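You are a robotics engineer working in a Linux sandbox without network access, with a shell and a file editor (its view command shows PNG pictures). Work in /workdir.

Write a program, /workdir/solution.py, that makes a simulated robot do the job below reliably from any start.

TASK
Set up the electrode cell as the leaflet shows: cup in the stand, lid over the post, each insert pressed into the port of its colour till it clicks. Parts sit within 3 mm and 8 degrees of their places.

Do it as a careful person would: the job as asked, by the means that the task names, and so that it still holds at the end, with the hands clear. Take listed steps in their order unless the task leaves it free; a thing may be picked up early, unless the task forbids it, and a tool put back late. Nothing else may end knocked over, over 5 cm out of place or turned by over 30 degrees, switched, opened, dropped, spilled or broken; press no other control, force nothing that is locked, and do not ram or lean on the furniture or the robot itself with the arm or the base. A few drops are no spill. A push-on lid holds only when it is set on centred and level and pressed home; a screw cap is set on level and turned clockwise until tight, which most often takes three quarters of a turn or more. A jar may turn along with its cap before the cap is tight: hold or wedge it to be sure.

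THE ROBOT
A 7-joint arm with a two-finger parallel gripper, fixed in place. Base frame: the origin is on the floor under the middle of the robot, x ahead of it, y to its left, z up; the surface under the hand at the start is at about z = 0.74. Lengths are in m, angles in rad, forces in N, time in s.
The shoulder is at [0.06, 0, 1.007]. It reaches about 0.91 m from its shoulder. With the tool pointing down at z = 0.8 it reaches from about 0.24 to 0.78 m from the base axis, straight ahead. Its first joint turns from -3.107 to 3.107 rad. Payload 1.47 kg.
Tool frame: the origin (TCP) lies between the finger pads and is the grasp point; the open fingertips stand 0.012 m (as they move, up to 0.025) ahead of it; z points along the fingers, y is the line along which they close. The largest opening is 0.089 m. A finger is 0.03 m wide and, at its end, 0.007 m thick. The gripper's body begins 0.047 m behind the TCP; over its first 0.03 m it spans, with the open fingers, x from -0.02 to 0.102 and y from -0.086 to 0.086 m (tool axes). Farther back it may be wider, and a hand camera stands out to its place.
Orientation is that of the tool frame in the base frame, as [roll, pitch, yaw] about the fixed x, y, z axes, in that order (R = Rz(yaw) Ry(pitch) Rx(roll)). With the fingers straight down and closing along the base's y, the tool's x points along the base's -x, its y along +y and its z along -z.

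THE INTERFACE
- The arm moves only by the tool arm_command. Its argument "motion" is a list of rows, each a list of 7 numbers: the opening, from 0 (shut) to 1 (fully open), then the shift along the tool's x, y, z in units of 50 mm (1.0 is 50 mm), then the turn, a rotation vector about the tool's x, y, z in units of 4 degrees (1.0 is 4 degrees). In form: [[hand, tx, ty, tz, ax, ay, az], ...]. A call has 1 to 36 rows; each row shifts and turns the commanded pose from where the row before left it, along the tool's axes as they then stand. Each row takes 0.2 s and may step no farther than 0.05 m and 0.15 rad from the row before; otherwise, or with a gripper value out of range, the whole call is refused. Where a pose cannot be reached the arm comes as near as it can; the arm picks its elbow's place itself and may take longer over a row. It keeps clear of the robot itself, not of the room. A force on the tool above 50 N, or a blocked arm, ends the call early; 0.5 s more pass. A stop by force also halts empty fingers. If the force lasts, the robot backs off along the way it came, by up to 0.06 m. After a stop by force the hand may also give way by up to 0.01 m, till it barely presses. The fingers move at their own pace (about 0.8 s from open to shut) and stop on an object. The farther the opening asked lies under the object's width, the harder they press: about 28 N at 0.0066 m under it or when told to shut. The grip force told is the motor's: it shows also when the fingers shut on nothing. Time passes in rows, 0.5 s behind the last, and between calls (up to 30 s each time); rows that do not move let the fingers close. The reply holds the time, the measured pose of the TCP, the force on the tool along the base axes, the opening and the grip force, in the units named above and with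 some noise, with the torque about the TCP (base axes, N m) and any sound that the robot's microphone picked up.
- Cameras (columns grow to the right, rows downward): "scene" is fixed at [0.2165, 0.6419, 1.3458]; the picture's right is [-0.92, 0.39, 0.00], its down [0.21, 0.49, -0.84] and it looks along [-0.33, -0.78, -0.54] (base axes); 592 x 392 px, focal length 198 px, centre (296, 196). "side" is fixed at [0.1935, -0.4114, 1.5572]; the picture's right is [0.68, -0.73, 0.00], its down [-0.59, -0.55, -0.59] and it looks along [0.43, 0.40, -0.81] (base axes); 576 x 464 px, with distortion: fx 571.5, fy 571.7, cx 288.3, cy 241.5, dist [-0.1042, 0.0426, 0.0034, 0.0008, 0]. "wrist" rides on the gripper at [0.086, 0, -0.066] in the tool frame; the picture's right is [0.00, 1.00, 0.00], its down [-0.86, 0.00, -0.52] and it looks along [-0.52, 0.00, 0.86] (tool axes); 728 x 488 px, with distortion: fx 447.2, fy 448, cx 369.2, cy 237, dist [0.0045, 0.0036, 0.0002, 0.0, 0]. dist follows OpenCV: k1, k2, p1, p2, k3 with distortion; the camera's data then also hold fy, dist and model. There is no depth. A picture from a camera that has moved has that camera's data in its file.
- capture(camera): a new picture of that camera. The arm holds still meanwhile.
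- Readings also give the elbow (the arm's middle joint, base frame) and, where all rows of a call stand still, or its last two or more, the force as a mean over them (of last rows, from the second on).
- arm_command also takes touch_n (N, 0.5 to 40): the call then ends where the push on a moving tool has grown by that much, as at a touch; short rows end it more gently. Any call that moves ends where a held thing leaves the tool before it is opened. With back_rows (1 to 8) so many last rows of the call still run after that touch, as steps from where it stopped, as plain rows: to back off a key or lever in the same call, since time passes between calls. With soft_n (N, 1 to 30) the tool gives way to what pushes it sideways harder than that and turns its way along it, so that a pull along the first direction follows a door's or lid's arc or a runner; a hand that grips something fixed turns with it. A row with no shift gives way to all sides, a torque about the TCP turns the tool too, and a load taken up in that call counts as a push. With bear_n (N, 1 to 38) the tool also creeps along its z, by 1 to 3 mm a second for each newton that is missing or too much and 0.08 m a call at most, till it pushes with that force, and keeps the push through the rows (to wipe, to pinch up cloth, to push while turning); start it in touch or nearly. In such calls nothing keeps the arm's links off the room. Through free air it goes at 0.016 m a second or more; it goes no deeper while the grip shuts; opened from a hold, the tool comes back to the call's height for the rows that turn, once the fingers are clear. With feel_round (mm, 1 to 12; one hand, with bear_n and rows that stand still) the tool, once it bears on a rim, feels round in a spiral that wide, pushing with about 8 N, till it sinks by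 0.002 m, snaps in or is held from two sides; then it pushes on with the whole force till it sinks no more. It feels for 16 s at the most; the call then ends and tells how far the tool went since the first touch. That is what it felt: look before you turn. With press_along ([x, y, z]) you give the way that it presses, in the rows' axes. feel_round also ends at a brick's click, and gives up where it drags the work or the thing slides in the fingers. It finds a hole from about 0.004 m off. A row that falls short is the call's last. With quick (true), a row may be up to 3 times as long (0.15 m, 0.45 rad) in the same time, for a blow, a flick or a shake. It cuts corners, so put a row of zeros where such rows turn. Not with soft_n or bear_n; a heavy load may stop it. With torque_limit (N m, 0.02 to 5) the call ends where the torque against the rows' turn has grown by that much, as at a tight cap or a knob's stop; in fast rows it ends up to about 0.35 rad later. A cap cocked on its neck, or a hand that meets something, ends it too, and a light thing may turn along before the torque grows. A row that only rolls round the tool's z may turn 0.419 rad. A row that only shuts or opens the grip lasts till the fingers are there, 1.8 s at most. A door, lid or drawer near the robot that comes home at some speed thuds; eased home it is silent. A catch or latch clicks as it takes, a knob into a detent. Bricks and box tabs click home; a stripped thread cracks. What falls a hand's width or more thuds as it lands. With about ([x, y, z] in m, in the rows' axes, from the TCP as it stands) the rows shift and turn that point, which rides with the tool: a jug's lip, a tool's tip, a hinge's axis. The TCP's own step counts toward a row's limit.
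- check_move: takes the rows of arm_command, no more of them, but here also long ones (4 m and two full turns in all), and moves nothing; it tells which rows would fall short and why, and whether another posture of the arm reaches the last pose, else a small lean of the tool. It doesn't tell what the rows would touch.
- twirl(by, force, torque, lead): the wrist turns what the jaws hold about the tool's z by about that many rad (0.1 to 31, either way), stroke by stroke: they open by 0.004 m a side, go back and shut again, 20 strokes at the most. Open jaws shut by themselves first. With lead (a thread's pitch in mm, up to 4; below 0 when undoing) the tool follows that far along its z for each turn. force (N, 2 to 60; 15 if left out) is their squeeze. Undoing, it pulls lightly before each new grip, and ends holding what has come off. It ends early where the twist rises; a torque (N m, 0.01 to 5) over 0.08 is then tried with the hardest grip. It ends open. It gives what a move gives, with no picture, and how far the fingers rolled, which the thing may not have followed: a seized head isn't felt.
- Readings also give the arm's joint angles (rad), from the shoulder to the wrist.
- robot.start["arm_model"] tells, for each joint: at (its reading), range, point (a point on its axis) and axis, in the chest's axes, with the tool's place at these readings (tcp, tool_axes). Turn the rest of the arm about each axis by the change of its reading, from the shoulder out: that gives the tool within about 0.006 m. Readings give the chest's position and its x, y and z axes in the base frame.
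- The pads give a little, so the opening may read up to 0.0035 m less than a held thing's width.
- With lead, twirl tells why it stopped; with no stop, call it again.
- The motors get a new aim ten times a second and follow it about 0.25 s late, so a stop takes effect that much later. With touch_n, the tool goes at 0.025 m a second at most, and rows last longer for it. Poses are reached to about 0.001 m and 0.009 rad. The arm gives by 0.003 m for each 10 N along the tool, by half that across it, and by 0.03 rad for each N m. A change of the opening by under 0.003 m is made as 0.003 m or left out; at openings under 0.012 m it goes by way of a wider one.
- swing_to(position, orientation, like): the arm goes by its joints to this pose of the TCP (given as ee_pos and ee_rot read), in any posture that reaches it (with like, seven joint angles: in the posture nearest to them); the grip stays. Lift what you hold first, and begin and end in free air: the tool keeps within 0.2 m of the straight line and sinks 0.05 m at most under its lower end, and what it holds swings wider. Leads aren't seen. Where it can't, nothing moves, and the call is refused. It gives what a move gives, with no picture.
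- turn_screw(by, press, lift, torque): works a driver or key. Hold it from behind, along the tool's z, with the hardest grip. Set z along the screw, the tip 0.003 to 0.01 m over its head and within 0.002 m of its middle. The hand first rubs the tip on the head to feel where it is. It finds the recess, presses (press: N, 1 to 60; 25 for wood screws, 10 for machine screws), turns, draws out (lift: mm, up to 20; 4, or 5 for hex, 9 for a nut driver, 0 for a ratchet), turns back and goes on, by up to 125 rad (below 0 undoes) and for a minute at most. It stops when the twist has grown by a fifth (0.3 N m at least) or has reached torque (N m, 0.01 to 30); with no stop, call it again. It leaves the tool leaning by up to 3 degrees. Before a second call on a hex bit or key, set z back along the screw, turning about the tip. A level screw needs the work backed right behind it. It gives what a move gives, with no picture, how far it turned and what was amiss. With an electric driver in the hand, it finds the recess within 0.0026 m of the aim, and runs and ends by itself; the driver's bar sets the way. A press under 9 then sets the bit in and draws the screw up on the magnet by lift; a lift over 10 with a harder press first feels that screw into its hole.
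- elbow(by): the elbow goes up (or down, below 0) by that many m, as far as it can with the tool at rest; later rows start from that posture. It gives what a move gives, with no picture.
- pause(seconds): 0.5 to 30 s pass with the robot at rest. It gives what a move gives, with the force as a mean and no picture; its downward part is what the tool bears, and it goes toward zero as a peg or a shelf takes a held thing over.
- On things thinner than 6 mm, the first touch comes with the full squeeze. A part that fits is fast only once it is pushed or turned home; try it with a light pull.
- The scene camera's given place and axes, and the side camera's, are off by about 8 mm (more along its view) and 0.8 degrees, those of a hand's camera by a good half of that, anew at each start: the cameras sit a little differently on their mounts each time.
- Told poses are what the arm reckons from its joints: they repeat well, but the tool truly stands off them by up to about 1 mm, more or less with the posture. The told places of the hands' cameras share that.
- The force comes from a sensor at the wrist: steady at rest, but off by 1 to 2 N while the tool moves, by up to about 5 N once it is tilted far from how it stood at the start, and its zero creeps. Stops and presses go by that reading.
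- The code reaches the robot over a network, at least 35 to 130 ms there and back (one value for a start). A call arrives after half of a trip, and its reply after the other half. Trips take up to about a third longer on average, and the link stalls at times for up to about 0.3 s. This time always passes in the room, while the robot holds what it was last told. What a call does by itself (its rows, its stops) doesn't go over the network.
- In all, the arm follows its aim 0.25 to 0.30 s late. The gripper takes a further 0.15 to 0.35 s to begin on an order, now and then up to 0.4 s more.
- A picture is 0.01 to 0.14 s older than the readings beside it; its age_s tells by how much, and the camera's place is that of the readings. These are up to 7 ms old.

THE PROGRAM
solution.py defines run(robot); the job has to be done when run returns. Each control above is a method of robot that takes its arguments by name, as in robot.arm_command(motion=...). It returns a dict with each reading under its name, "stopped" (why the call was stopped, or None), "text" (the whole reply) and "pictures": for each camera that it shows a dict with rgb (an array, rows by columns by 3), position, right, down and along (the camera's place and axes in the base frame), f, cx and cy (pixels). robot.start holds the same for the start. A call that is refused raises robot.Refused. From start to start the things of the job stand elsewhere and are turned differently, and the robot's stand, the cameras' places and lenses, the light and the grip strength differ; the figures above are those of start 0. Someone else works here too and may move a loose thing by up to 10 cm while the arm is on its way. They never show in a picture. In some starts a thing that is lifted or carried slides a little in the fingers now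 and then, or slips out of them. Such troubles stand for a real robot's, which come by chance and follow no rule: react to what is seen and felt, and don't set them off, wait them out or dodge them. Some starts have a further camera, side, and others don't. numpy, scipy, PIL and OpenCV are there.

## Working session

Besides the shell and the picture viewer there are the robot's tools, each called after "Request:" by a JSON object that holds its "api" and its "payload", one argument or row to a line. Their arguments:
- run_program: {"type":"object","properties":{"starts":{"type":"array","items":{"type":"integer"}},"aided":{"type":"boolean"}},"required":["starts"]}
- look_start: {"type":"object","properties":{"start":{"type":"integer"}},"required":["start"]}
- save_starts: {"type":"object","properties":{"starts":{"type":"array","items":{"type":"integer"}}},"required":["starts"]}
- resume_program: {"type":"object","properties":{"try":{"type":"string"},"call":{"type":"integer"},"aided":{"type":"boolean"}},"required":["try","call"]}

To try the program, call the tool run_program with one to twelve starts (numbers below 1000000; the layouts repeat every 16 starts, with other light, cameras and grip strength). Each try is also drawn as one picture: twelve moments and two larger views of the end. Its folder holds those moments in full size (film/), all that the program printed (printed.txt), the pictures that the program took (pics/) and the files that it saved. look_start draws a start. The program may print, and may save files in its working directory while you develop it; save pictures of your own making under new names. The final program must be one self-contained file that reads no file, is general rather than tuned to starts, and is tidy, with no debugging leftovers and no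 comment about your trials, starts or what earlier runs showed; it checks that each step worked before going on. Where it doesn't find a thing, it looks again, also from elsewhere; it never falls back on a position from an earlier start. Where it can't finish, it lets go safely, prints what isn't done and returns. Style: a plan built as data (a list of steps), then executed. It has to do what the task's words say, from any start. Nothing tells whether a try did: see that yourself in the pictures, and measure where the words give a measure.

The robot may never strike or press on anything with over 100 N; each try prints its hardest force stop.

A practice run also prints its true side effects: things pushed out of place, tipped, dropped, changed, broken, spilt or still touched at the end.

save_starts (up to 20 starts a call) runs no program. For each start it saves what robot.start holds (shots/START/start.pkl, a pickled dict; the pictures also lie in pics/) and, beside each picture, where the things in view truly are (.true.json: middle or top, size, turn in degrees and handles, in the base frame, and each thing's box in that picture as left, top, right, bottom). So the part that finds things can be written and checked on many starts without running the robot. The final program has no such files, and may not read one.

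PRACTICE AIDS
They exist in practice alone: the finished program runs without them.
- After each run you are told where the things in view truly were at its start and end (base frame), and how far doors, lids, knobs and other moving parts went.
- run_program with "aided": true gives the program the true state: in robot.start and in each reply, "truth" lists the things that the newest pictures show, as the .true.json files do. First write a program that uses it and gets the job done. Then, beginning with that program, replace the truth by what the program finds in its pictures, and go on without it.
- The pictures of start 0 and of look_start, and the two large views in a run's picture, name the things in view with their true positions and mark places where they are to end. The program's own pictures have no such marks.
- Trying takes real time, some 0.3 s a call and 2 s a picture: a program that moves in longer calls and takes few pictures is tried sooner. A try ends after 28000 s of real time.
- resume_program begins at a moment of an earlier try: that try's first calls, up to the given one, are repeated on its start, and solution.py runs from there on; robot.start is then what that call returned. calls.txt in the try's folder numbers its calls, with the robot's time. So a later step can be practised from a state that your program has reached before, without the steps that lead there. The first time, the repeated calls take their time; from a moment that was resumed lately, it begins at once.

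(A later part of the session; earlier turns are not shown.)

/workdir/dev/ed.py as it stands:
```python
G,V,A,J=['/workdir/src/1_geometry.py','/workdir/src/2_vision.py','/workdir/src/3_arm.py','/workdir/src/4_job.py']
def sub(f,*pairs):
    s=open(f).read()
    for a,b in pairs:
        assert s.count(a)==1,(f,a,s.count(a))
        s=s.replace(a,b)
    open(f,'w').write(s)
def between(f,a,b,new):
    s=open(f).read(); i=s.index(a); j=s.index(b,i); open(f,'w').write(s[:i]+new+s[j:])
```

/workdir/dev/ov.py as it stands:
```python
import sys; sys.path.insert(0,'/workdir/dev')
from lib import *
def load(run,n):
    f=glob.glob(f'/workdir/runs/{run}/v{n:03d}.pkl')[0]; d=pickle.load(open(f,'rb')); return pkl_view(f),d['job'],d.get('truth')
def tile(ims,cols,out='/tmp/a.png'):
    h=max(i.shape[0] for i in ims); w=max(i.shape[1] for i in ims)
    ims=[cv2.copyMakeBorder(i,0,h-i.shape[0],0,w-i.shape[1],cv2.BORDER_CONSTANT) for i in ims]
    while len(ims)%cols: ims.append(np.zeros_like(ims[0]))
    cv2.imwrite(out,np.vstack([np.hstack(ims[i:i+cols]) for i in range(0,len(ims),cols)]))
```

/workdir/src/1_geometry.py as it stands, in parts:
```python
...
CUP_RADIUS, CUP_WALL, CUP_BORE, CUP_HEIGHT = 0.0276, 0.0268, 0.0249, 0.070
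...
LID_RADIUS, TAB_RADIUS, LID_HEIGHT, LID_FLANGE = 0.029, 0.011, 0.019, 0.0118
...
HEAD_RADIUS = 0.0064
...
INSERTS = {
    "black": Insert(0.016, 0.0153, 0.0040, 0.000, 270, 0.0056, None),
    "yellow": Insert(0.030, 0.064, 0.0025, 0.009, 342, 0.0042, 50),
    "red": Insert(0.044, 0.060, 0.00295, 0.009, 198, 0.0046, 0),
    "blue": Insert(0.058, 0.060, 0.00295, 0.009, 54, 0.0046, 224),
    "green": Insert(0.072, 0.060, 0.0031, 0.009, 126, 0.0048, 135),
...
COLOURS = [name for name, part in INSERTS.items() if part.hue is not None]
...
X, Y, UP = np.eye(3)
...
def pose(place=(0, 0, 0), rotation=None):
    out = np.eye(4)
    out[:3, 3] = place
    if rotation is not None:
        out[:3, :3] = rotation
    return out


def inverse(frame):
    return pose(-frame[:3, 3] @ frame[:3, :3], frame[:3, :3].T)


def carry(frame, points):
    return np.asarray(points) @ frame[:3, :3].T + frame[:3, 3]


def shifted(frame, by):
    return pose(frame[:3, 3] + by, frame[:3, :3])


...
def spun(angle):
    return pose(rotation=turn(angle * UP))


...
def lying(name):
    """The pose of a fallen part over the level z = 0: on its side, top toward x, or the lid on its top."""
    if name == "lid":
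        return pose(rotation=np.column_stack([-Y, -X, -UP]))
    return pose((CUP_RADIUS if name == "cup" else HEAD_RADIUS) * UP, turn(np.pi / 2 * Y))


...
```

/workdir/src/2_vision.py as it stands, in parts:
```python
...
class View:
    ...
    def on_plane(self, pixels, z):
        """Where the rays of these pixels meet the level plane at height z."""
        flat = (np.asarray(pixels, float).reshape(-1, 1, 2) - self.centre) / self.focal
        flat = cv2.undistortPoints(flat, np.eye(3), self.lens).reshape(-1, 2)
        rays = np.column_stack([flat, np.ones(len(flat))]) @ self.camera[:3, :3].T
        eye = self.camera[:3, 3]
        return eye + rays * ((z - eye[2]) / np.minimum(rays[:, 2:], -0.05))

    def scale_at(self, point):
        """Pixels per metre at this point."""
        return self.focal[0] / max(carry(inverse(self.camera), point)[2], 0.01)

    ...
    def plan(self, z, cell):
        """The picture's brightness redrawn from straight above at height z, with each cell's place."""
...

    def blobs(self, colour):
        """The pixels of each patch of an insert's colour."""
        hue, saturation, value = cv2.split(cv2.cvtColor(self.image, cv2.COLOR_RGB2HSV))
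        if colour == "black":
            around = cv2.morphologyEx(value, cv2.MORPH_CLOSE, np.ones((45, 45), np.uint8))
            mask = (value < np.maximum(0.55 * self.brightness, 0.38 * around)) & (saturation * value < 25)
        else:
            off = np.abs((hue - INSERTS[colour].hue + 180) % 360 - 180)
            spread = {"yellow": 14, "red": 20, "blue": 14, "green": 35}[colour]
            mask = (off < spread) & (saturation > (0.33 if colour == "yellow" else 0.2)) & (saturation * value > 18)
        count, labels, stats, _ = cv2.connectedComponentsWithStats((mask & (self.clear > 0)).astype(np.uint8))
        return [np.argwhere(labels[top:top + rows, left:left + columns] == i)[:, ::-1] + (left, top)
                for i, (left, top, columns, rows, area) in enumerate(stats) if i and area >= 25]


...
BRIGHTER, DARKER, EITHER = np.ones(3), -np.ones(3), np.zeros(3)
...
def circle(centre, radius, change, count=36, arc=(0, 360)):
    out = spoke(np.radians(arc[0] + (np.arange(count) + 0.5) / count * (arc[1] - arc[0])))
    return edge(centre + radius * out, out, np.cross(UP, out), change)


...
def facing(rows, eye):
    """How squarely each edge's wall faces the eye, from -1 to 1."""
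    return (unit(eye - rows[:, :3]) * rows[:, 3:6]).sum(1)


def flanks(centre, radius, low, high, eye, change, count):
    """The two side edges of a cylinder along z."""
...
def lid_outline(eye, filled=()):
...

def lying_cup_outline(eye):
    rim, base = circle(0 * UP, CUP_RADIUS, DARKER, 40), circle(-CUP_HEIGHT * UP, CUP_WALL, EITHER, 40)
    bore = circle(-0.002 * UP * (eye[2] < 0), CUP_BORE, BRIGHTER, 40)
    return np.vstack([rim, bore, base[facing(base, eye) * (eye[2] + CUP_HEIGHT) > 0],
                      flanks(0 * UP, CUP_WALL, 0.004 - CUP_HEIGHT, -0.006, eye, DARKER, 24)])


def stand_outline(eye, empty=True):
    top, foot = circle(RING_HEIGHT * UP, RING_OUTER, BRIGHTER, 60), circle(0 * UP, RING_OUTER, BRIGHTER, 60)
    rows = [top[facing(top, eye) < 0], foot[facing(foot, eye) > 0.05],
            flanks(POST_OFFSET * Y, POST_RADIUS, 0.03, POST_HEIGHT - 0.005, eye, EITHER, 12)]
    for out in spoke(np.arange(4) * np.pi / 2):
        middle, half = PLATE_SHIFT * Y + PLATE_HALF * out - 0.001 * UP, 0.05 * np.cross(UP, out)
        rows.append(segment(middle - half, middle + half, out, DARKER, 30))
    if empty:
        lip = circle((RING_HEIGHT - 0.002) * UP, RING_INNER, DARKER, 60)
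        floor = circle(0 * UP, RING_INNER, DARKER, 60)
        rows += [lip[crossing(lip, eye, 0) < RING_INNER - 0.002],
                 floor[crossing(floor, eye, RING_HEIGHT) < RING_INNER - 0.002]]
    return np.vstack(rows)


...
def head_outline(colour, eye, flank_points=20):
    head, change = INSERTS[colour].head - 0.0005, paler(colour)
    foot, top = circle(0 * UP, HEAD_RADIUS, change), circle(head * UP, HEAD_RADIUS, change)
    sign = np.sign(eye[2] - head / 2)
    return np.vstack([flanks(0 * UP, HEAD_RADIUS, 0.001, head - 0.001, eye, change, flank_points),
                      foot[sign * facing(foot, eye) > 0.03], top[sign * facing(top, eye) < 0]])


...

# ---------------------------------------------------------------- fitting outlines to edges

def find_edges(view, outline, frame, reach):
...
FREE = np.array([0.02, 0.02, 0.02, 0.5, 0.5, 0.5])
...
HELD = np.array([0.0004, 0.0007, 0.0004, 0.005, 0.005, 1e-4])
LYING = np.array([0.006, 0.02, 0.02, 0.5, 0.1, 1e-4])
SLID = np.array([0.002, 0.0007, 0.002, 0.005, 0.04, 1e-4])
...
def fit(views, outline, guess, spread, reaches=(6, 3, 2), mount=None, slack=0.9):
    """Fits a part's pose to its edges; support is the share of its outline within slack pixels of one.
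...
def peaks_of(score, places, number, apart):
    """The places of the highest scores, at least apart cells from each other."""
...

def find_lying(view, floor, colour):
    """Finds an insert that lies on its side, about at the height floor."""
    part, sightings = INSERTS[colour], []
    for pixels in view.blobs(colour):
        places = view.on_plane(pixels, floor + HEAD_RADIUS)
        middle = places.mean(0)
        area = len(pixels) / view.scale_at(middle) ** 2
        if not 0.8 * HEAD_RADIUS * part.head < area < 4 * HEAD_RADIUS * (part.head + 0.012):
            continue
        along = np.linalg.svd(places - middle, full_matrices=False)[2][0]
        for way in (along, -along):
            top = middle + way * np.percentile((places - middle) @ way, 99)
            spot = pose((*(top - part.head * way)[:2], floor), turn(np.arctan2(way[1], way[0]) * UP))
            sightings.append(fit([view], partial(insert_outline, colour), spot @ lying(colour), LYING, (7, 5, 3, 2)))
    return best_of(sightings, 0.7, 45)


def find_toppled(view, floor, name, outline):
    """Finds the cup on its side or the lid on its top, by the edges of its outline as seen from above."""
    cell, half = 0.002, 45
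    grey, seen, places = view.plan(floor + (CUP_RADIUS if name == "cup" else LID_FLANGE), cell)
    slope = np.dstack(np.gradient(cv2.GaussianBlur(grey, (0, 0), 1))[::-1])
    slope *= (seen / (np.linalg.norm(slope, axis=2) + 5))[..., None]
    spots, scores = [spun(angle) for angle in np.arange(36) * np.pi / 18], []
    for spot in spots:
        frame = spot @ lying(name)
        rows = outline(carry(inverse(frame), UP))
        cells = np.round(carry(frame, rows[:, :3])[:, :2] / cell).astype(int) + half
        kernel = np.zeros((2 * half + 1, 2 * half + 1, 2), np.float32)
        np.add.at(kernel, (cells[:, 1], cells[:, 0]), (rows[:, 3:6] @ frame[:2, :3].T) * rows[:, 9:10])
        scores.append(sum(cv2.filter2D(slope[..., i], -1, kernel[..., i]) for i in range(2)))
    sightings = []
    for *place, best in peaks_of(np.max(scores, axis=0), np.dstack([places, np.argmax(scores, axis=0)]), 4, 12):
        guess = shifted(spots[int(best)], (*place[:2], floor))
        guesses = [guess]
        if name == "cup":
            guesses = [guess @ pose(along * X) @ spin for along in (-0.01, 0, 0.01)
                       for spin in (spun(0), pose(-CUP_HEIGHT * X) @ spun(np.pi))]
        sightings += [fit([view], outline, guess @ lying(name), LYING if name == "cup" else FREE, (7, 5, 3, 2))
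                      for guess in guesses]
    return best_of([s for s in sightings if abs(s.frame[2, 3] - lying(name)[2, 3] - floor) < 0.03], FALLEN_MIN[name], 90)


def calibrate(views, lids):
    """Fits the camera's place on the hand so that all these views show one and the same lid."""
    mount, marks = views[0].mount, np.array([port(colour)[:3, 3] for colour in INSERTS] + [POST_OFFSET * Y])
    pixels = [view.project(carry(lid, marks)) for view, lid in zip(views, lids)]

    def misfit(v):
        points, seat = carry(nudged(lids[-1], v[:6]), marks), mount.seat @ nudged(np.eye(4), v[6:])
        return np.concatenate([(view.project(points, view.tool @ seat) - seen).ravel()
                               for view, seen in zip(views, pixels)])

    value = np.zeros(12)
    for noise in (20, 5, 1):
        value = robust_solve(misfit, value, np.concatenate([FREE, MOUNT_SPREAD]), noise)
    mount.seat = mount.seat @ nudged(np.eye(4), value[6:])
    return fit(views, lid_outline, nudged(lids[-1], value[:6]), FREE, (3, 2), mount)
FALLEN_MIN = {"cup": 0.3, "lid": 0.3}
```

View /tmp/a.png

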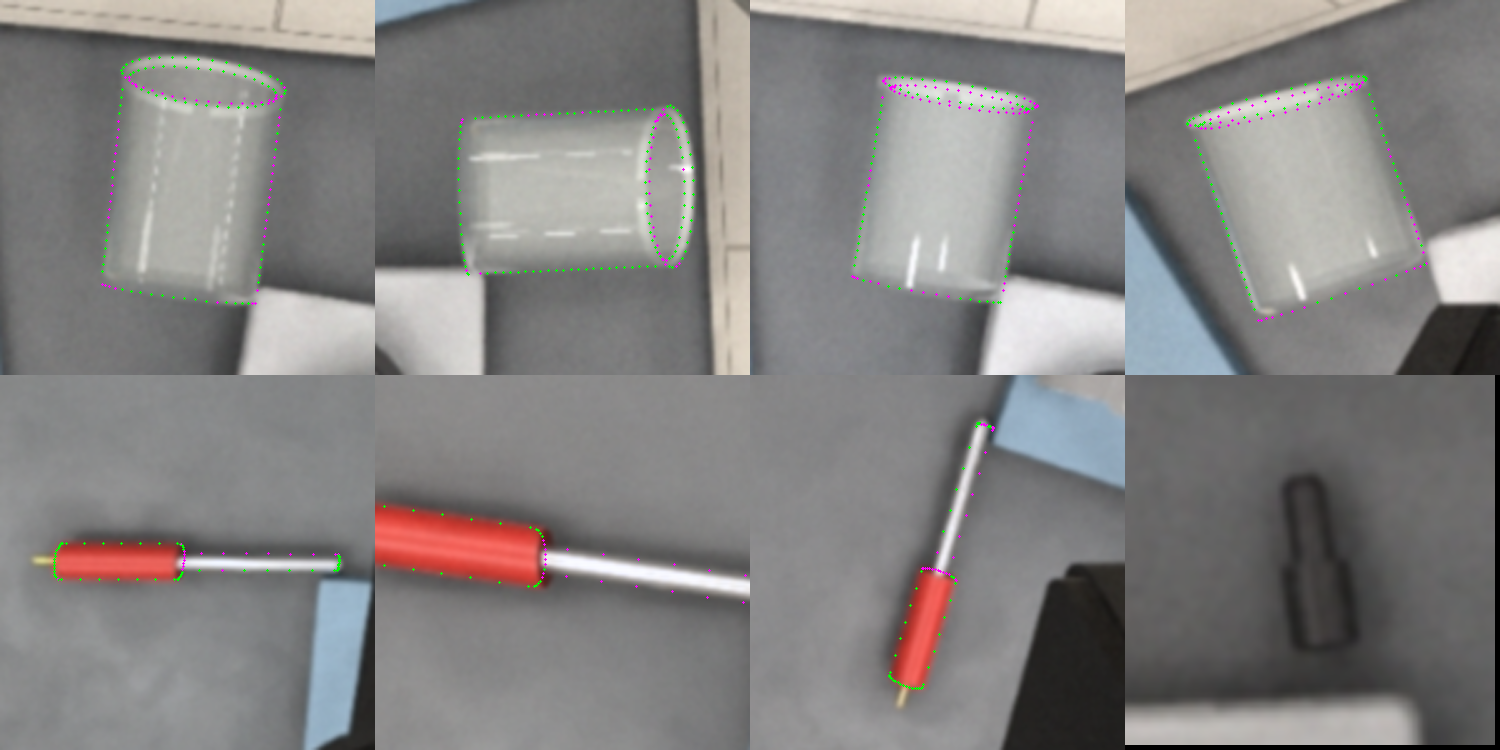

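```bash
cd /workdir; export OMP_NUM_THREADS=1; PYTHONPATH=dev python3 - <<'E'
from ed import *
s=open(V).read().replace('FALLEN_MIN = {"cup": 0.3, "lid": 0.3}\n',''); open(V,'w').write(s)
between(V,'def find_lying(view, floor, colour):','def calibrate(','''def find_lying(view, floor, colour):
    """Guesses for a coloured insert on its side: each patch of its colour and size, either way round."""
    head, guesses = INSERTS[colour].head, []
    for pixels in view.blobs(colour):
        places = view.on_plane(pixels, floor + HEAD_RADIUS)
        middle = places.mean(0)
        if 0.5 < len(pixels) / view.scale_at(middle) ** 2 / (2 * HEAD_RADIUS * head) < 1.8:
            along = np.linalg.svd(places - middle, full_matrices=False)[2][0]
            guesses += [shifted(spun(np.arctan2(way[1], way[0])), (*(middle - head / 2 * way)[:2], floor))
                        for way in (along, -along)]
    return guesses


def find_shape(view, floor, name):
    """Guesses for a fallen part without colour: where the picture's edges match its outline from above."""
    cell, half = (0.001 if name in INSERTS else 0.002), 45
    grey, seen, places = view.plan(floor + (LID_FLANGE if name == "lid" else lying(name)[2, 3]), cell)
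    slope = np.dstack(np.gradient(cv2.GaussianBlur(grey, (0, 0), 1))[::-1])
    slope *= (seen / (np.linalg.norm(slope, axis=2) + 5))[..., None]
    spots, scores = [spun(angle) for angle in np.arange(36) * np.pi / 18], []
    for spot in spots:
        frame = spot @ lying(name)
        rows = fallen_outline(name, carry(inverse(frame), UP))
        cells = np.round(carry(frame, rows[:, :3])[:, :2] / cell).astype(int) + half
        kernel = np.zeros((2 * half + 1, 2 * half + 1, 2), np.float32)
        np.add.at(kernel, (cells[:, 1], cells[:, 0]), (rows[:, 3:6] @ frame[:2, :3].T) * rows[:, 9:10])
        scores.append(sum(cv2.filter2D(slope[..., i], -1, kernel[..., i]) for i in range(2)))
    peaks = peaks_of(np.max(scores, axis=0), np.dstack([places, np.argmax(scores, axis=0)]), 5, 12)
    guesses = [shifted(spots[int(best)], (x, y, floor)) for x, y, _, best in peaks]
    if name != "cup":
        return guesses
    ends = (np.eye(4), pose(-CUP_HEIGHT * X) @ spun(np.pi))
    return [guess @ pose(along * X) @ end for guess in guesses for along in (-0.01, 0, 0.01) for end in ends]


def find_fallen(view, floor, name):
    """All sightings of a part that lies on its side or, the lid, on its top, about at the height floor."""
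    spread, least = {"lid": (FREE, 0.8), "cup": (LYING, 0.72)}.get(name, (LYING, 0.78))
    guesses = (find_lying if name in COLOURS else find_shape)(view, floor, name)
    sightings = [fit([view], partial(fallen_outline, name), guess @ lying(name), spread, (7, 5, 3, 2), slack=1.5)
                 for guess in guesses]
    return [s for s in sightings if s.support > least * FMIN and s.count > 60 and abs(s.frame[2, 3] - floor) < 0.05]


''')
between(V,'def lying_cup_outline(eye):','def stand_outline(','')
sub(V,('''# ---------------------------------------------------------------- fitting outlines to edges
''','''def fallen_outline(name, eye):
    if name == "lid":
        return lid_outline(eye)
    if name == "cup":
        rim, bore = circle(0 * UP, CUP_RADIUS, DARKER, 40), circle(-0.002 * UP * (eye[2] < 0), CUP_BORE, BRIGHTER, 20)
        base = circle(-CUP_HEIGHT * UP, CUP_WALL, DARKER, 40)
        return np.vstack([rim, bore, base[facing(base, eye) * (eye[2] + CUP_HEIGHT) > 0],
                          flanks(0 * UP, CUP_WALL, 0.004 - CUP_HEIGHT, -0.006, eye, DARKER, 24)])
    part, change = INSERTS[name], EITHER if name in COLOURS else BRIGHTER
    head = head_outline(name, eye, 16)
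    head = head[(head[:, 2] > 0.0005) | (np.abs(head[:, 1]) > part.stem_radius + 0.001)]
    rows = [head, flanks(0 * UP, part.stem_radius, -min(part.stem - 0.001, 0.04), -0.004, eye, change, 12)]
    if name not in COLOURS:
        tip = circle(-part.stem * UP, part.stem_radius, change, 24)
        rows.append(tip[facing(tip, eye) * (eye[2] + part.stem) > 0])
    return np.vstack(rows)


# ---------------------------------------------------------------- fitting outlines to edges
'''),
('LYING = np.array([0.006, 0.02, 0.02, 0.5, 0.1, 1e-4])','LYING = np.array([0.002, 0.02, 0.02, 0.5, 0.05, 1e-4])\nFMIN = 1'))
E
cd dev; sed -i 's/s=find_lying(v,.74,name) if name.*/s=best_of(find_fallen(v,.742,name),0,0)/; s/^which=/import lib; lib.FMIN=.8\nwhich=/' t_fallen.py; python3 t_fallen.py cup,lid,black,yellow,red,blue,green | grep -v '^.\{7\} [a-z]*\( -\)* [0-9.]*s$'
```

```text
start32 cup 0.71/h-1z31 - - - 0.62/h-1z30 0.80/h-1z31 0.60/h-1z30 0.58F! MISS 0.8s
start32 lid 1.00F! 0.89F! MISS - 1.00/h-14z2 0.98/h-14z2 0.96/h-14z2 1.00/h-14z4 - 0.5s
start32 black 0.74F 0.65F 0.67F - 0.66F 0.74F 0.72F 0.81F - 1.8s
_start3 cup - 0.61F - - 0.61F - - 0.8s
_start3 lid 0.97/h-33z-1 1.00/h-33z-1 1.00/h-32z0 1.00/h-33z-1 0.86/h-32z0 1.00/h-33z1 0.94/h-33z-1 0.5s
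_start3 black 0.69F 0.66F 0.78F - - 0.69F 0.71F 1.5s
start38 cup - 0.61F - 0.8s
start38 lid - 0.99/h-11z4 1.00/h-11z5 0.5s
start38 black 0.81F 0.73F 0.79F 1.7s
start34 cup - - - - - - - - 0.65F 0.8s
start34 black 0.84F! 0.63F 0.64F - 0.66F! 0.71F! 0.75F! 0.79F! 0.71F! 1.6s
start34 blue - - - - 0.98/h-83z8 - 0.70/h-83z7 - - 0.0s
start34 green MISS - - - - 0.99/h126z7 - 0.96/h126z9 MISS 0.0s
start35 cup - - - - - - - 0.59F - 0.8s
start35 black 0.77F! 0.66F! MISS 0.72F! MISS 0.81F! - 0.71F! 0.69F! 1.7s
start35 yellow 1.00/h57z5 MISS MISS 0.92/h60z5 1.00/h58z6 0.99/h58z7 - 0.89/h59z5 0.98/h60z6 0.1s
start35 blue 0.93/h62z4 - - 0.98/h63z5 MISS 0.98/h63z3 - - 1.00/h65z6 0.0s
start36 cup 0.59F - - - - - - 0.58F - 0.8s
start36 black - 0.81F - 0.76F 0.70F 0.76F 0.73F - 0.71F 1.7s
start36 yellow 0.91/h-119z7 - 1.00/h-121z8 1.00/h-121z8 0.91/h-120z8 - - 0.95/h-119z6 0.99/h-120z5 0.1s
start36 red MISS 0.85/h173z7 0.82/h174z7 0.86/h173z7 - 0.85/h173z7 - 0.86/h175z6 0.85/h169z6 0.0s
start36 blue 1.00/h-94z7 - - 0.63F! 1.00/h-94z7 - - 1.00/h-94z7 1.00/h-95z8 0.0s
start36 green MISS - - - 0.99/h-119z6 - 0.87/h-119z9 0.68F! - 0.0s
```

```bash
cd /workdir; export OMP_NUM_THREADS=1; PYTHONPATH=dev python3 - <<'E'
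from ed import *
sub(V,('''    def blobs(self, colour):
        """The pixels of each patch of an insert's colour."""''','''    def blobs(self, colour, shade=0.55):
        """The pixels of each patch of an insert's colour; black is what is under this share of the usual brightness."""'''),
('''            mask = (value < np.maximum(0.55 * self.brightness, 0.38 * around)) & (saturation * value < 25)
''','''            mask = (value < np.maximum(shade * self.brightness, 0.38 * around)) & (saturation * value < 25)
            mask = cv2.morphologyEx(mask.astype(np.uint8), cv2.MORPH_CLOSE, np.ones((7, 7), np.uint8)) > 0
'''))
between(V,'def find_lying(view, floor, colour):','def find_shape(','''def find_lying(view, floor, colour):
    """Guesses for an insert on its side: each patch of its colour and size, either way round."""
    part, guesses = INSERTS[colour], []
    length = part.head if colour in COLOURS else part.head + part.stem
    for pixels in view.blobs(colour) + ([] if colour in COLOURS else view.blobs(colour, 0.72)):
        places = view.on_plane(pixels, floor + HEAD_RADIUS)
        middle = places.mean(0)
        if 0.5 < len(pixels) / view.scale_at(middle) ** 2 / (2 * HEAD_RADIUS * length) < 1.8:
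            along = np.linalg.svd(places - middle, full_matrices=False)[2][0]
            for way in (along, -along):
                reach = (places - middle) @ way
                foot = middle + ((reach.max() + reach.min() + length) / 2 - part.head) * way
                guesses.append(shifted(spun(np.arctan2(way[1], way[0])), (*foot[:2], floor)))
    return guesses


''')
sub(V,('"""Guesses for a fallen part without colour: where','"""Guesses for the fallen cup or lid: where'),
('cell, half = (0.001 if name in INSERTS else 0.002), 45','cell, half = 0.002, 45'),
('lying(name)[2, 3]), cell)','CUP_RADIUS), cell)'),
('(find_lying if name in COLOURS else find_shape)','(find_lying if name in INSERTS else find_shape)'),
('"cup": (LYING, 0.72)}','"cup": (LYING, 0.55)}'))
E
cd dev; python3 t_fallen.py black | grep -v '^.\{7\} [a-z]*\( -\)* [0-9.]*s$'
```

```text
start32 black 0.73F - - - - 0.74F 0.72F 0.75F 0.72F 0.3s
_start3 black - 0.62F 0.82F 0.71F - 0.68F - 0.2s
start38 black 0.69F 0.72F 0.76F 0.3s
start34 black 1.00/h-166z8 - - 0.67F 1.00/h-165z7 1.00/h-165z6 0.65F! 1.00/h-166z8 0.95/h-164z7 0.2s
start35 black 0.99/h17z8 0.99/h17z5 0.99/h18z5 0.98/h17z9 1.00/h17z7 0.99/h16z8 - 0.79/h16z11 1.00/h18z7 0.3s
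start36 black 0.66F 0.76F - - 0.66F 0.76F 0.64F - 0.67F 0.3s
```

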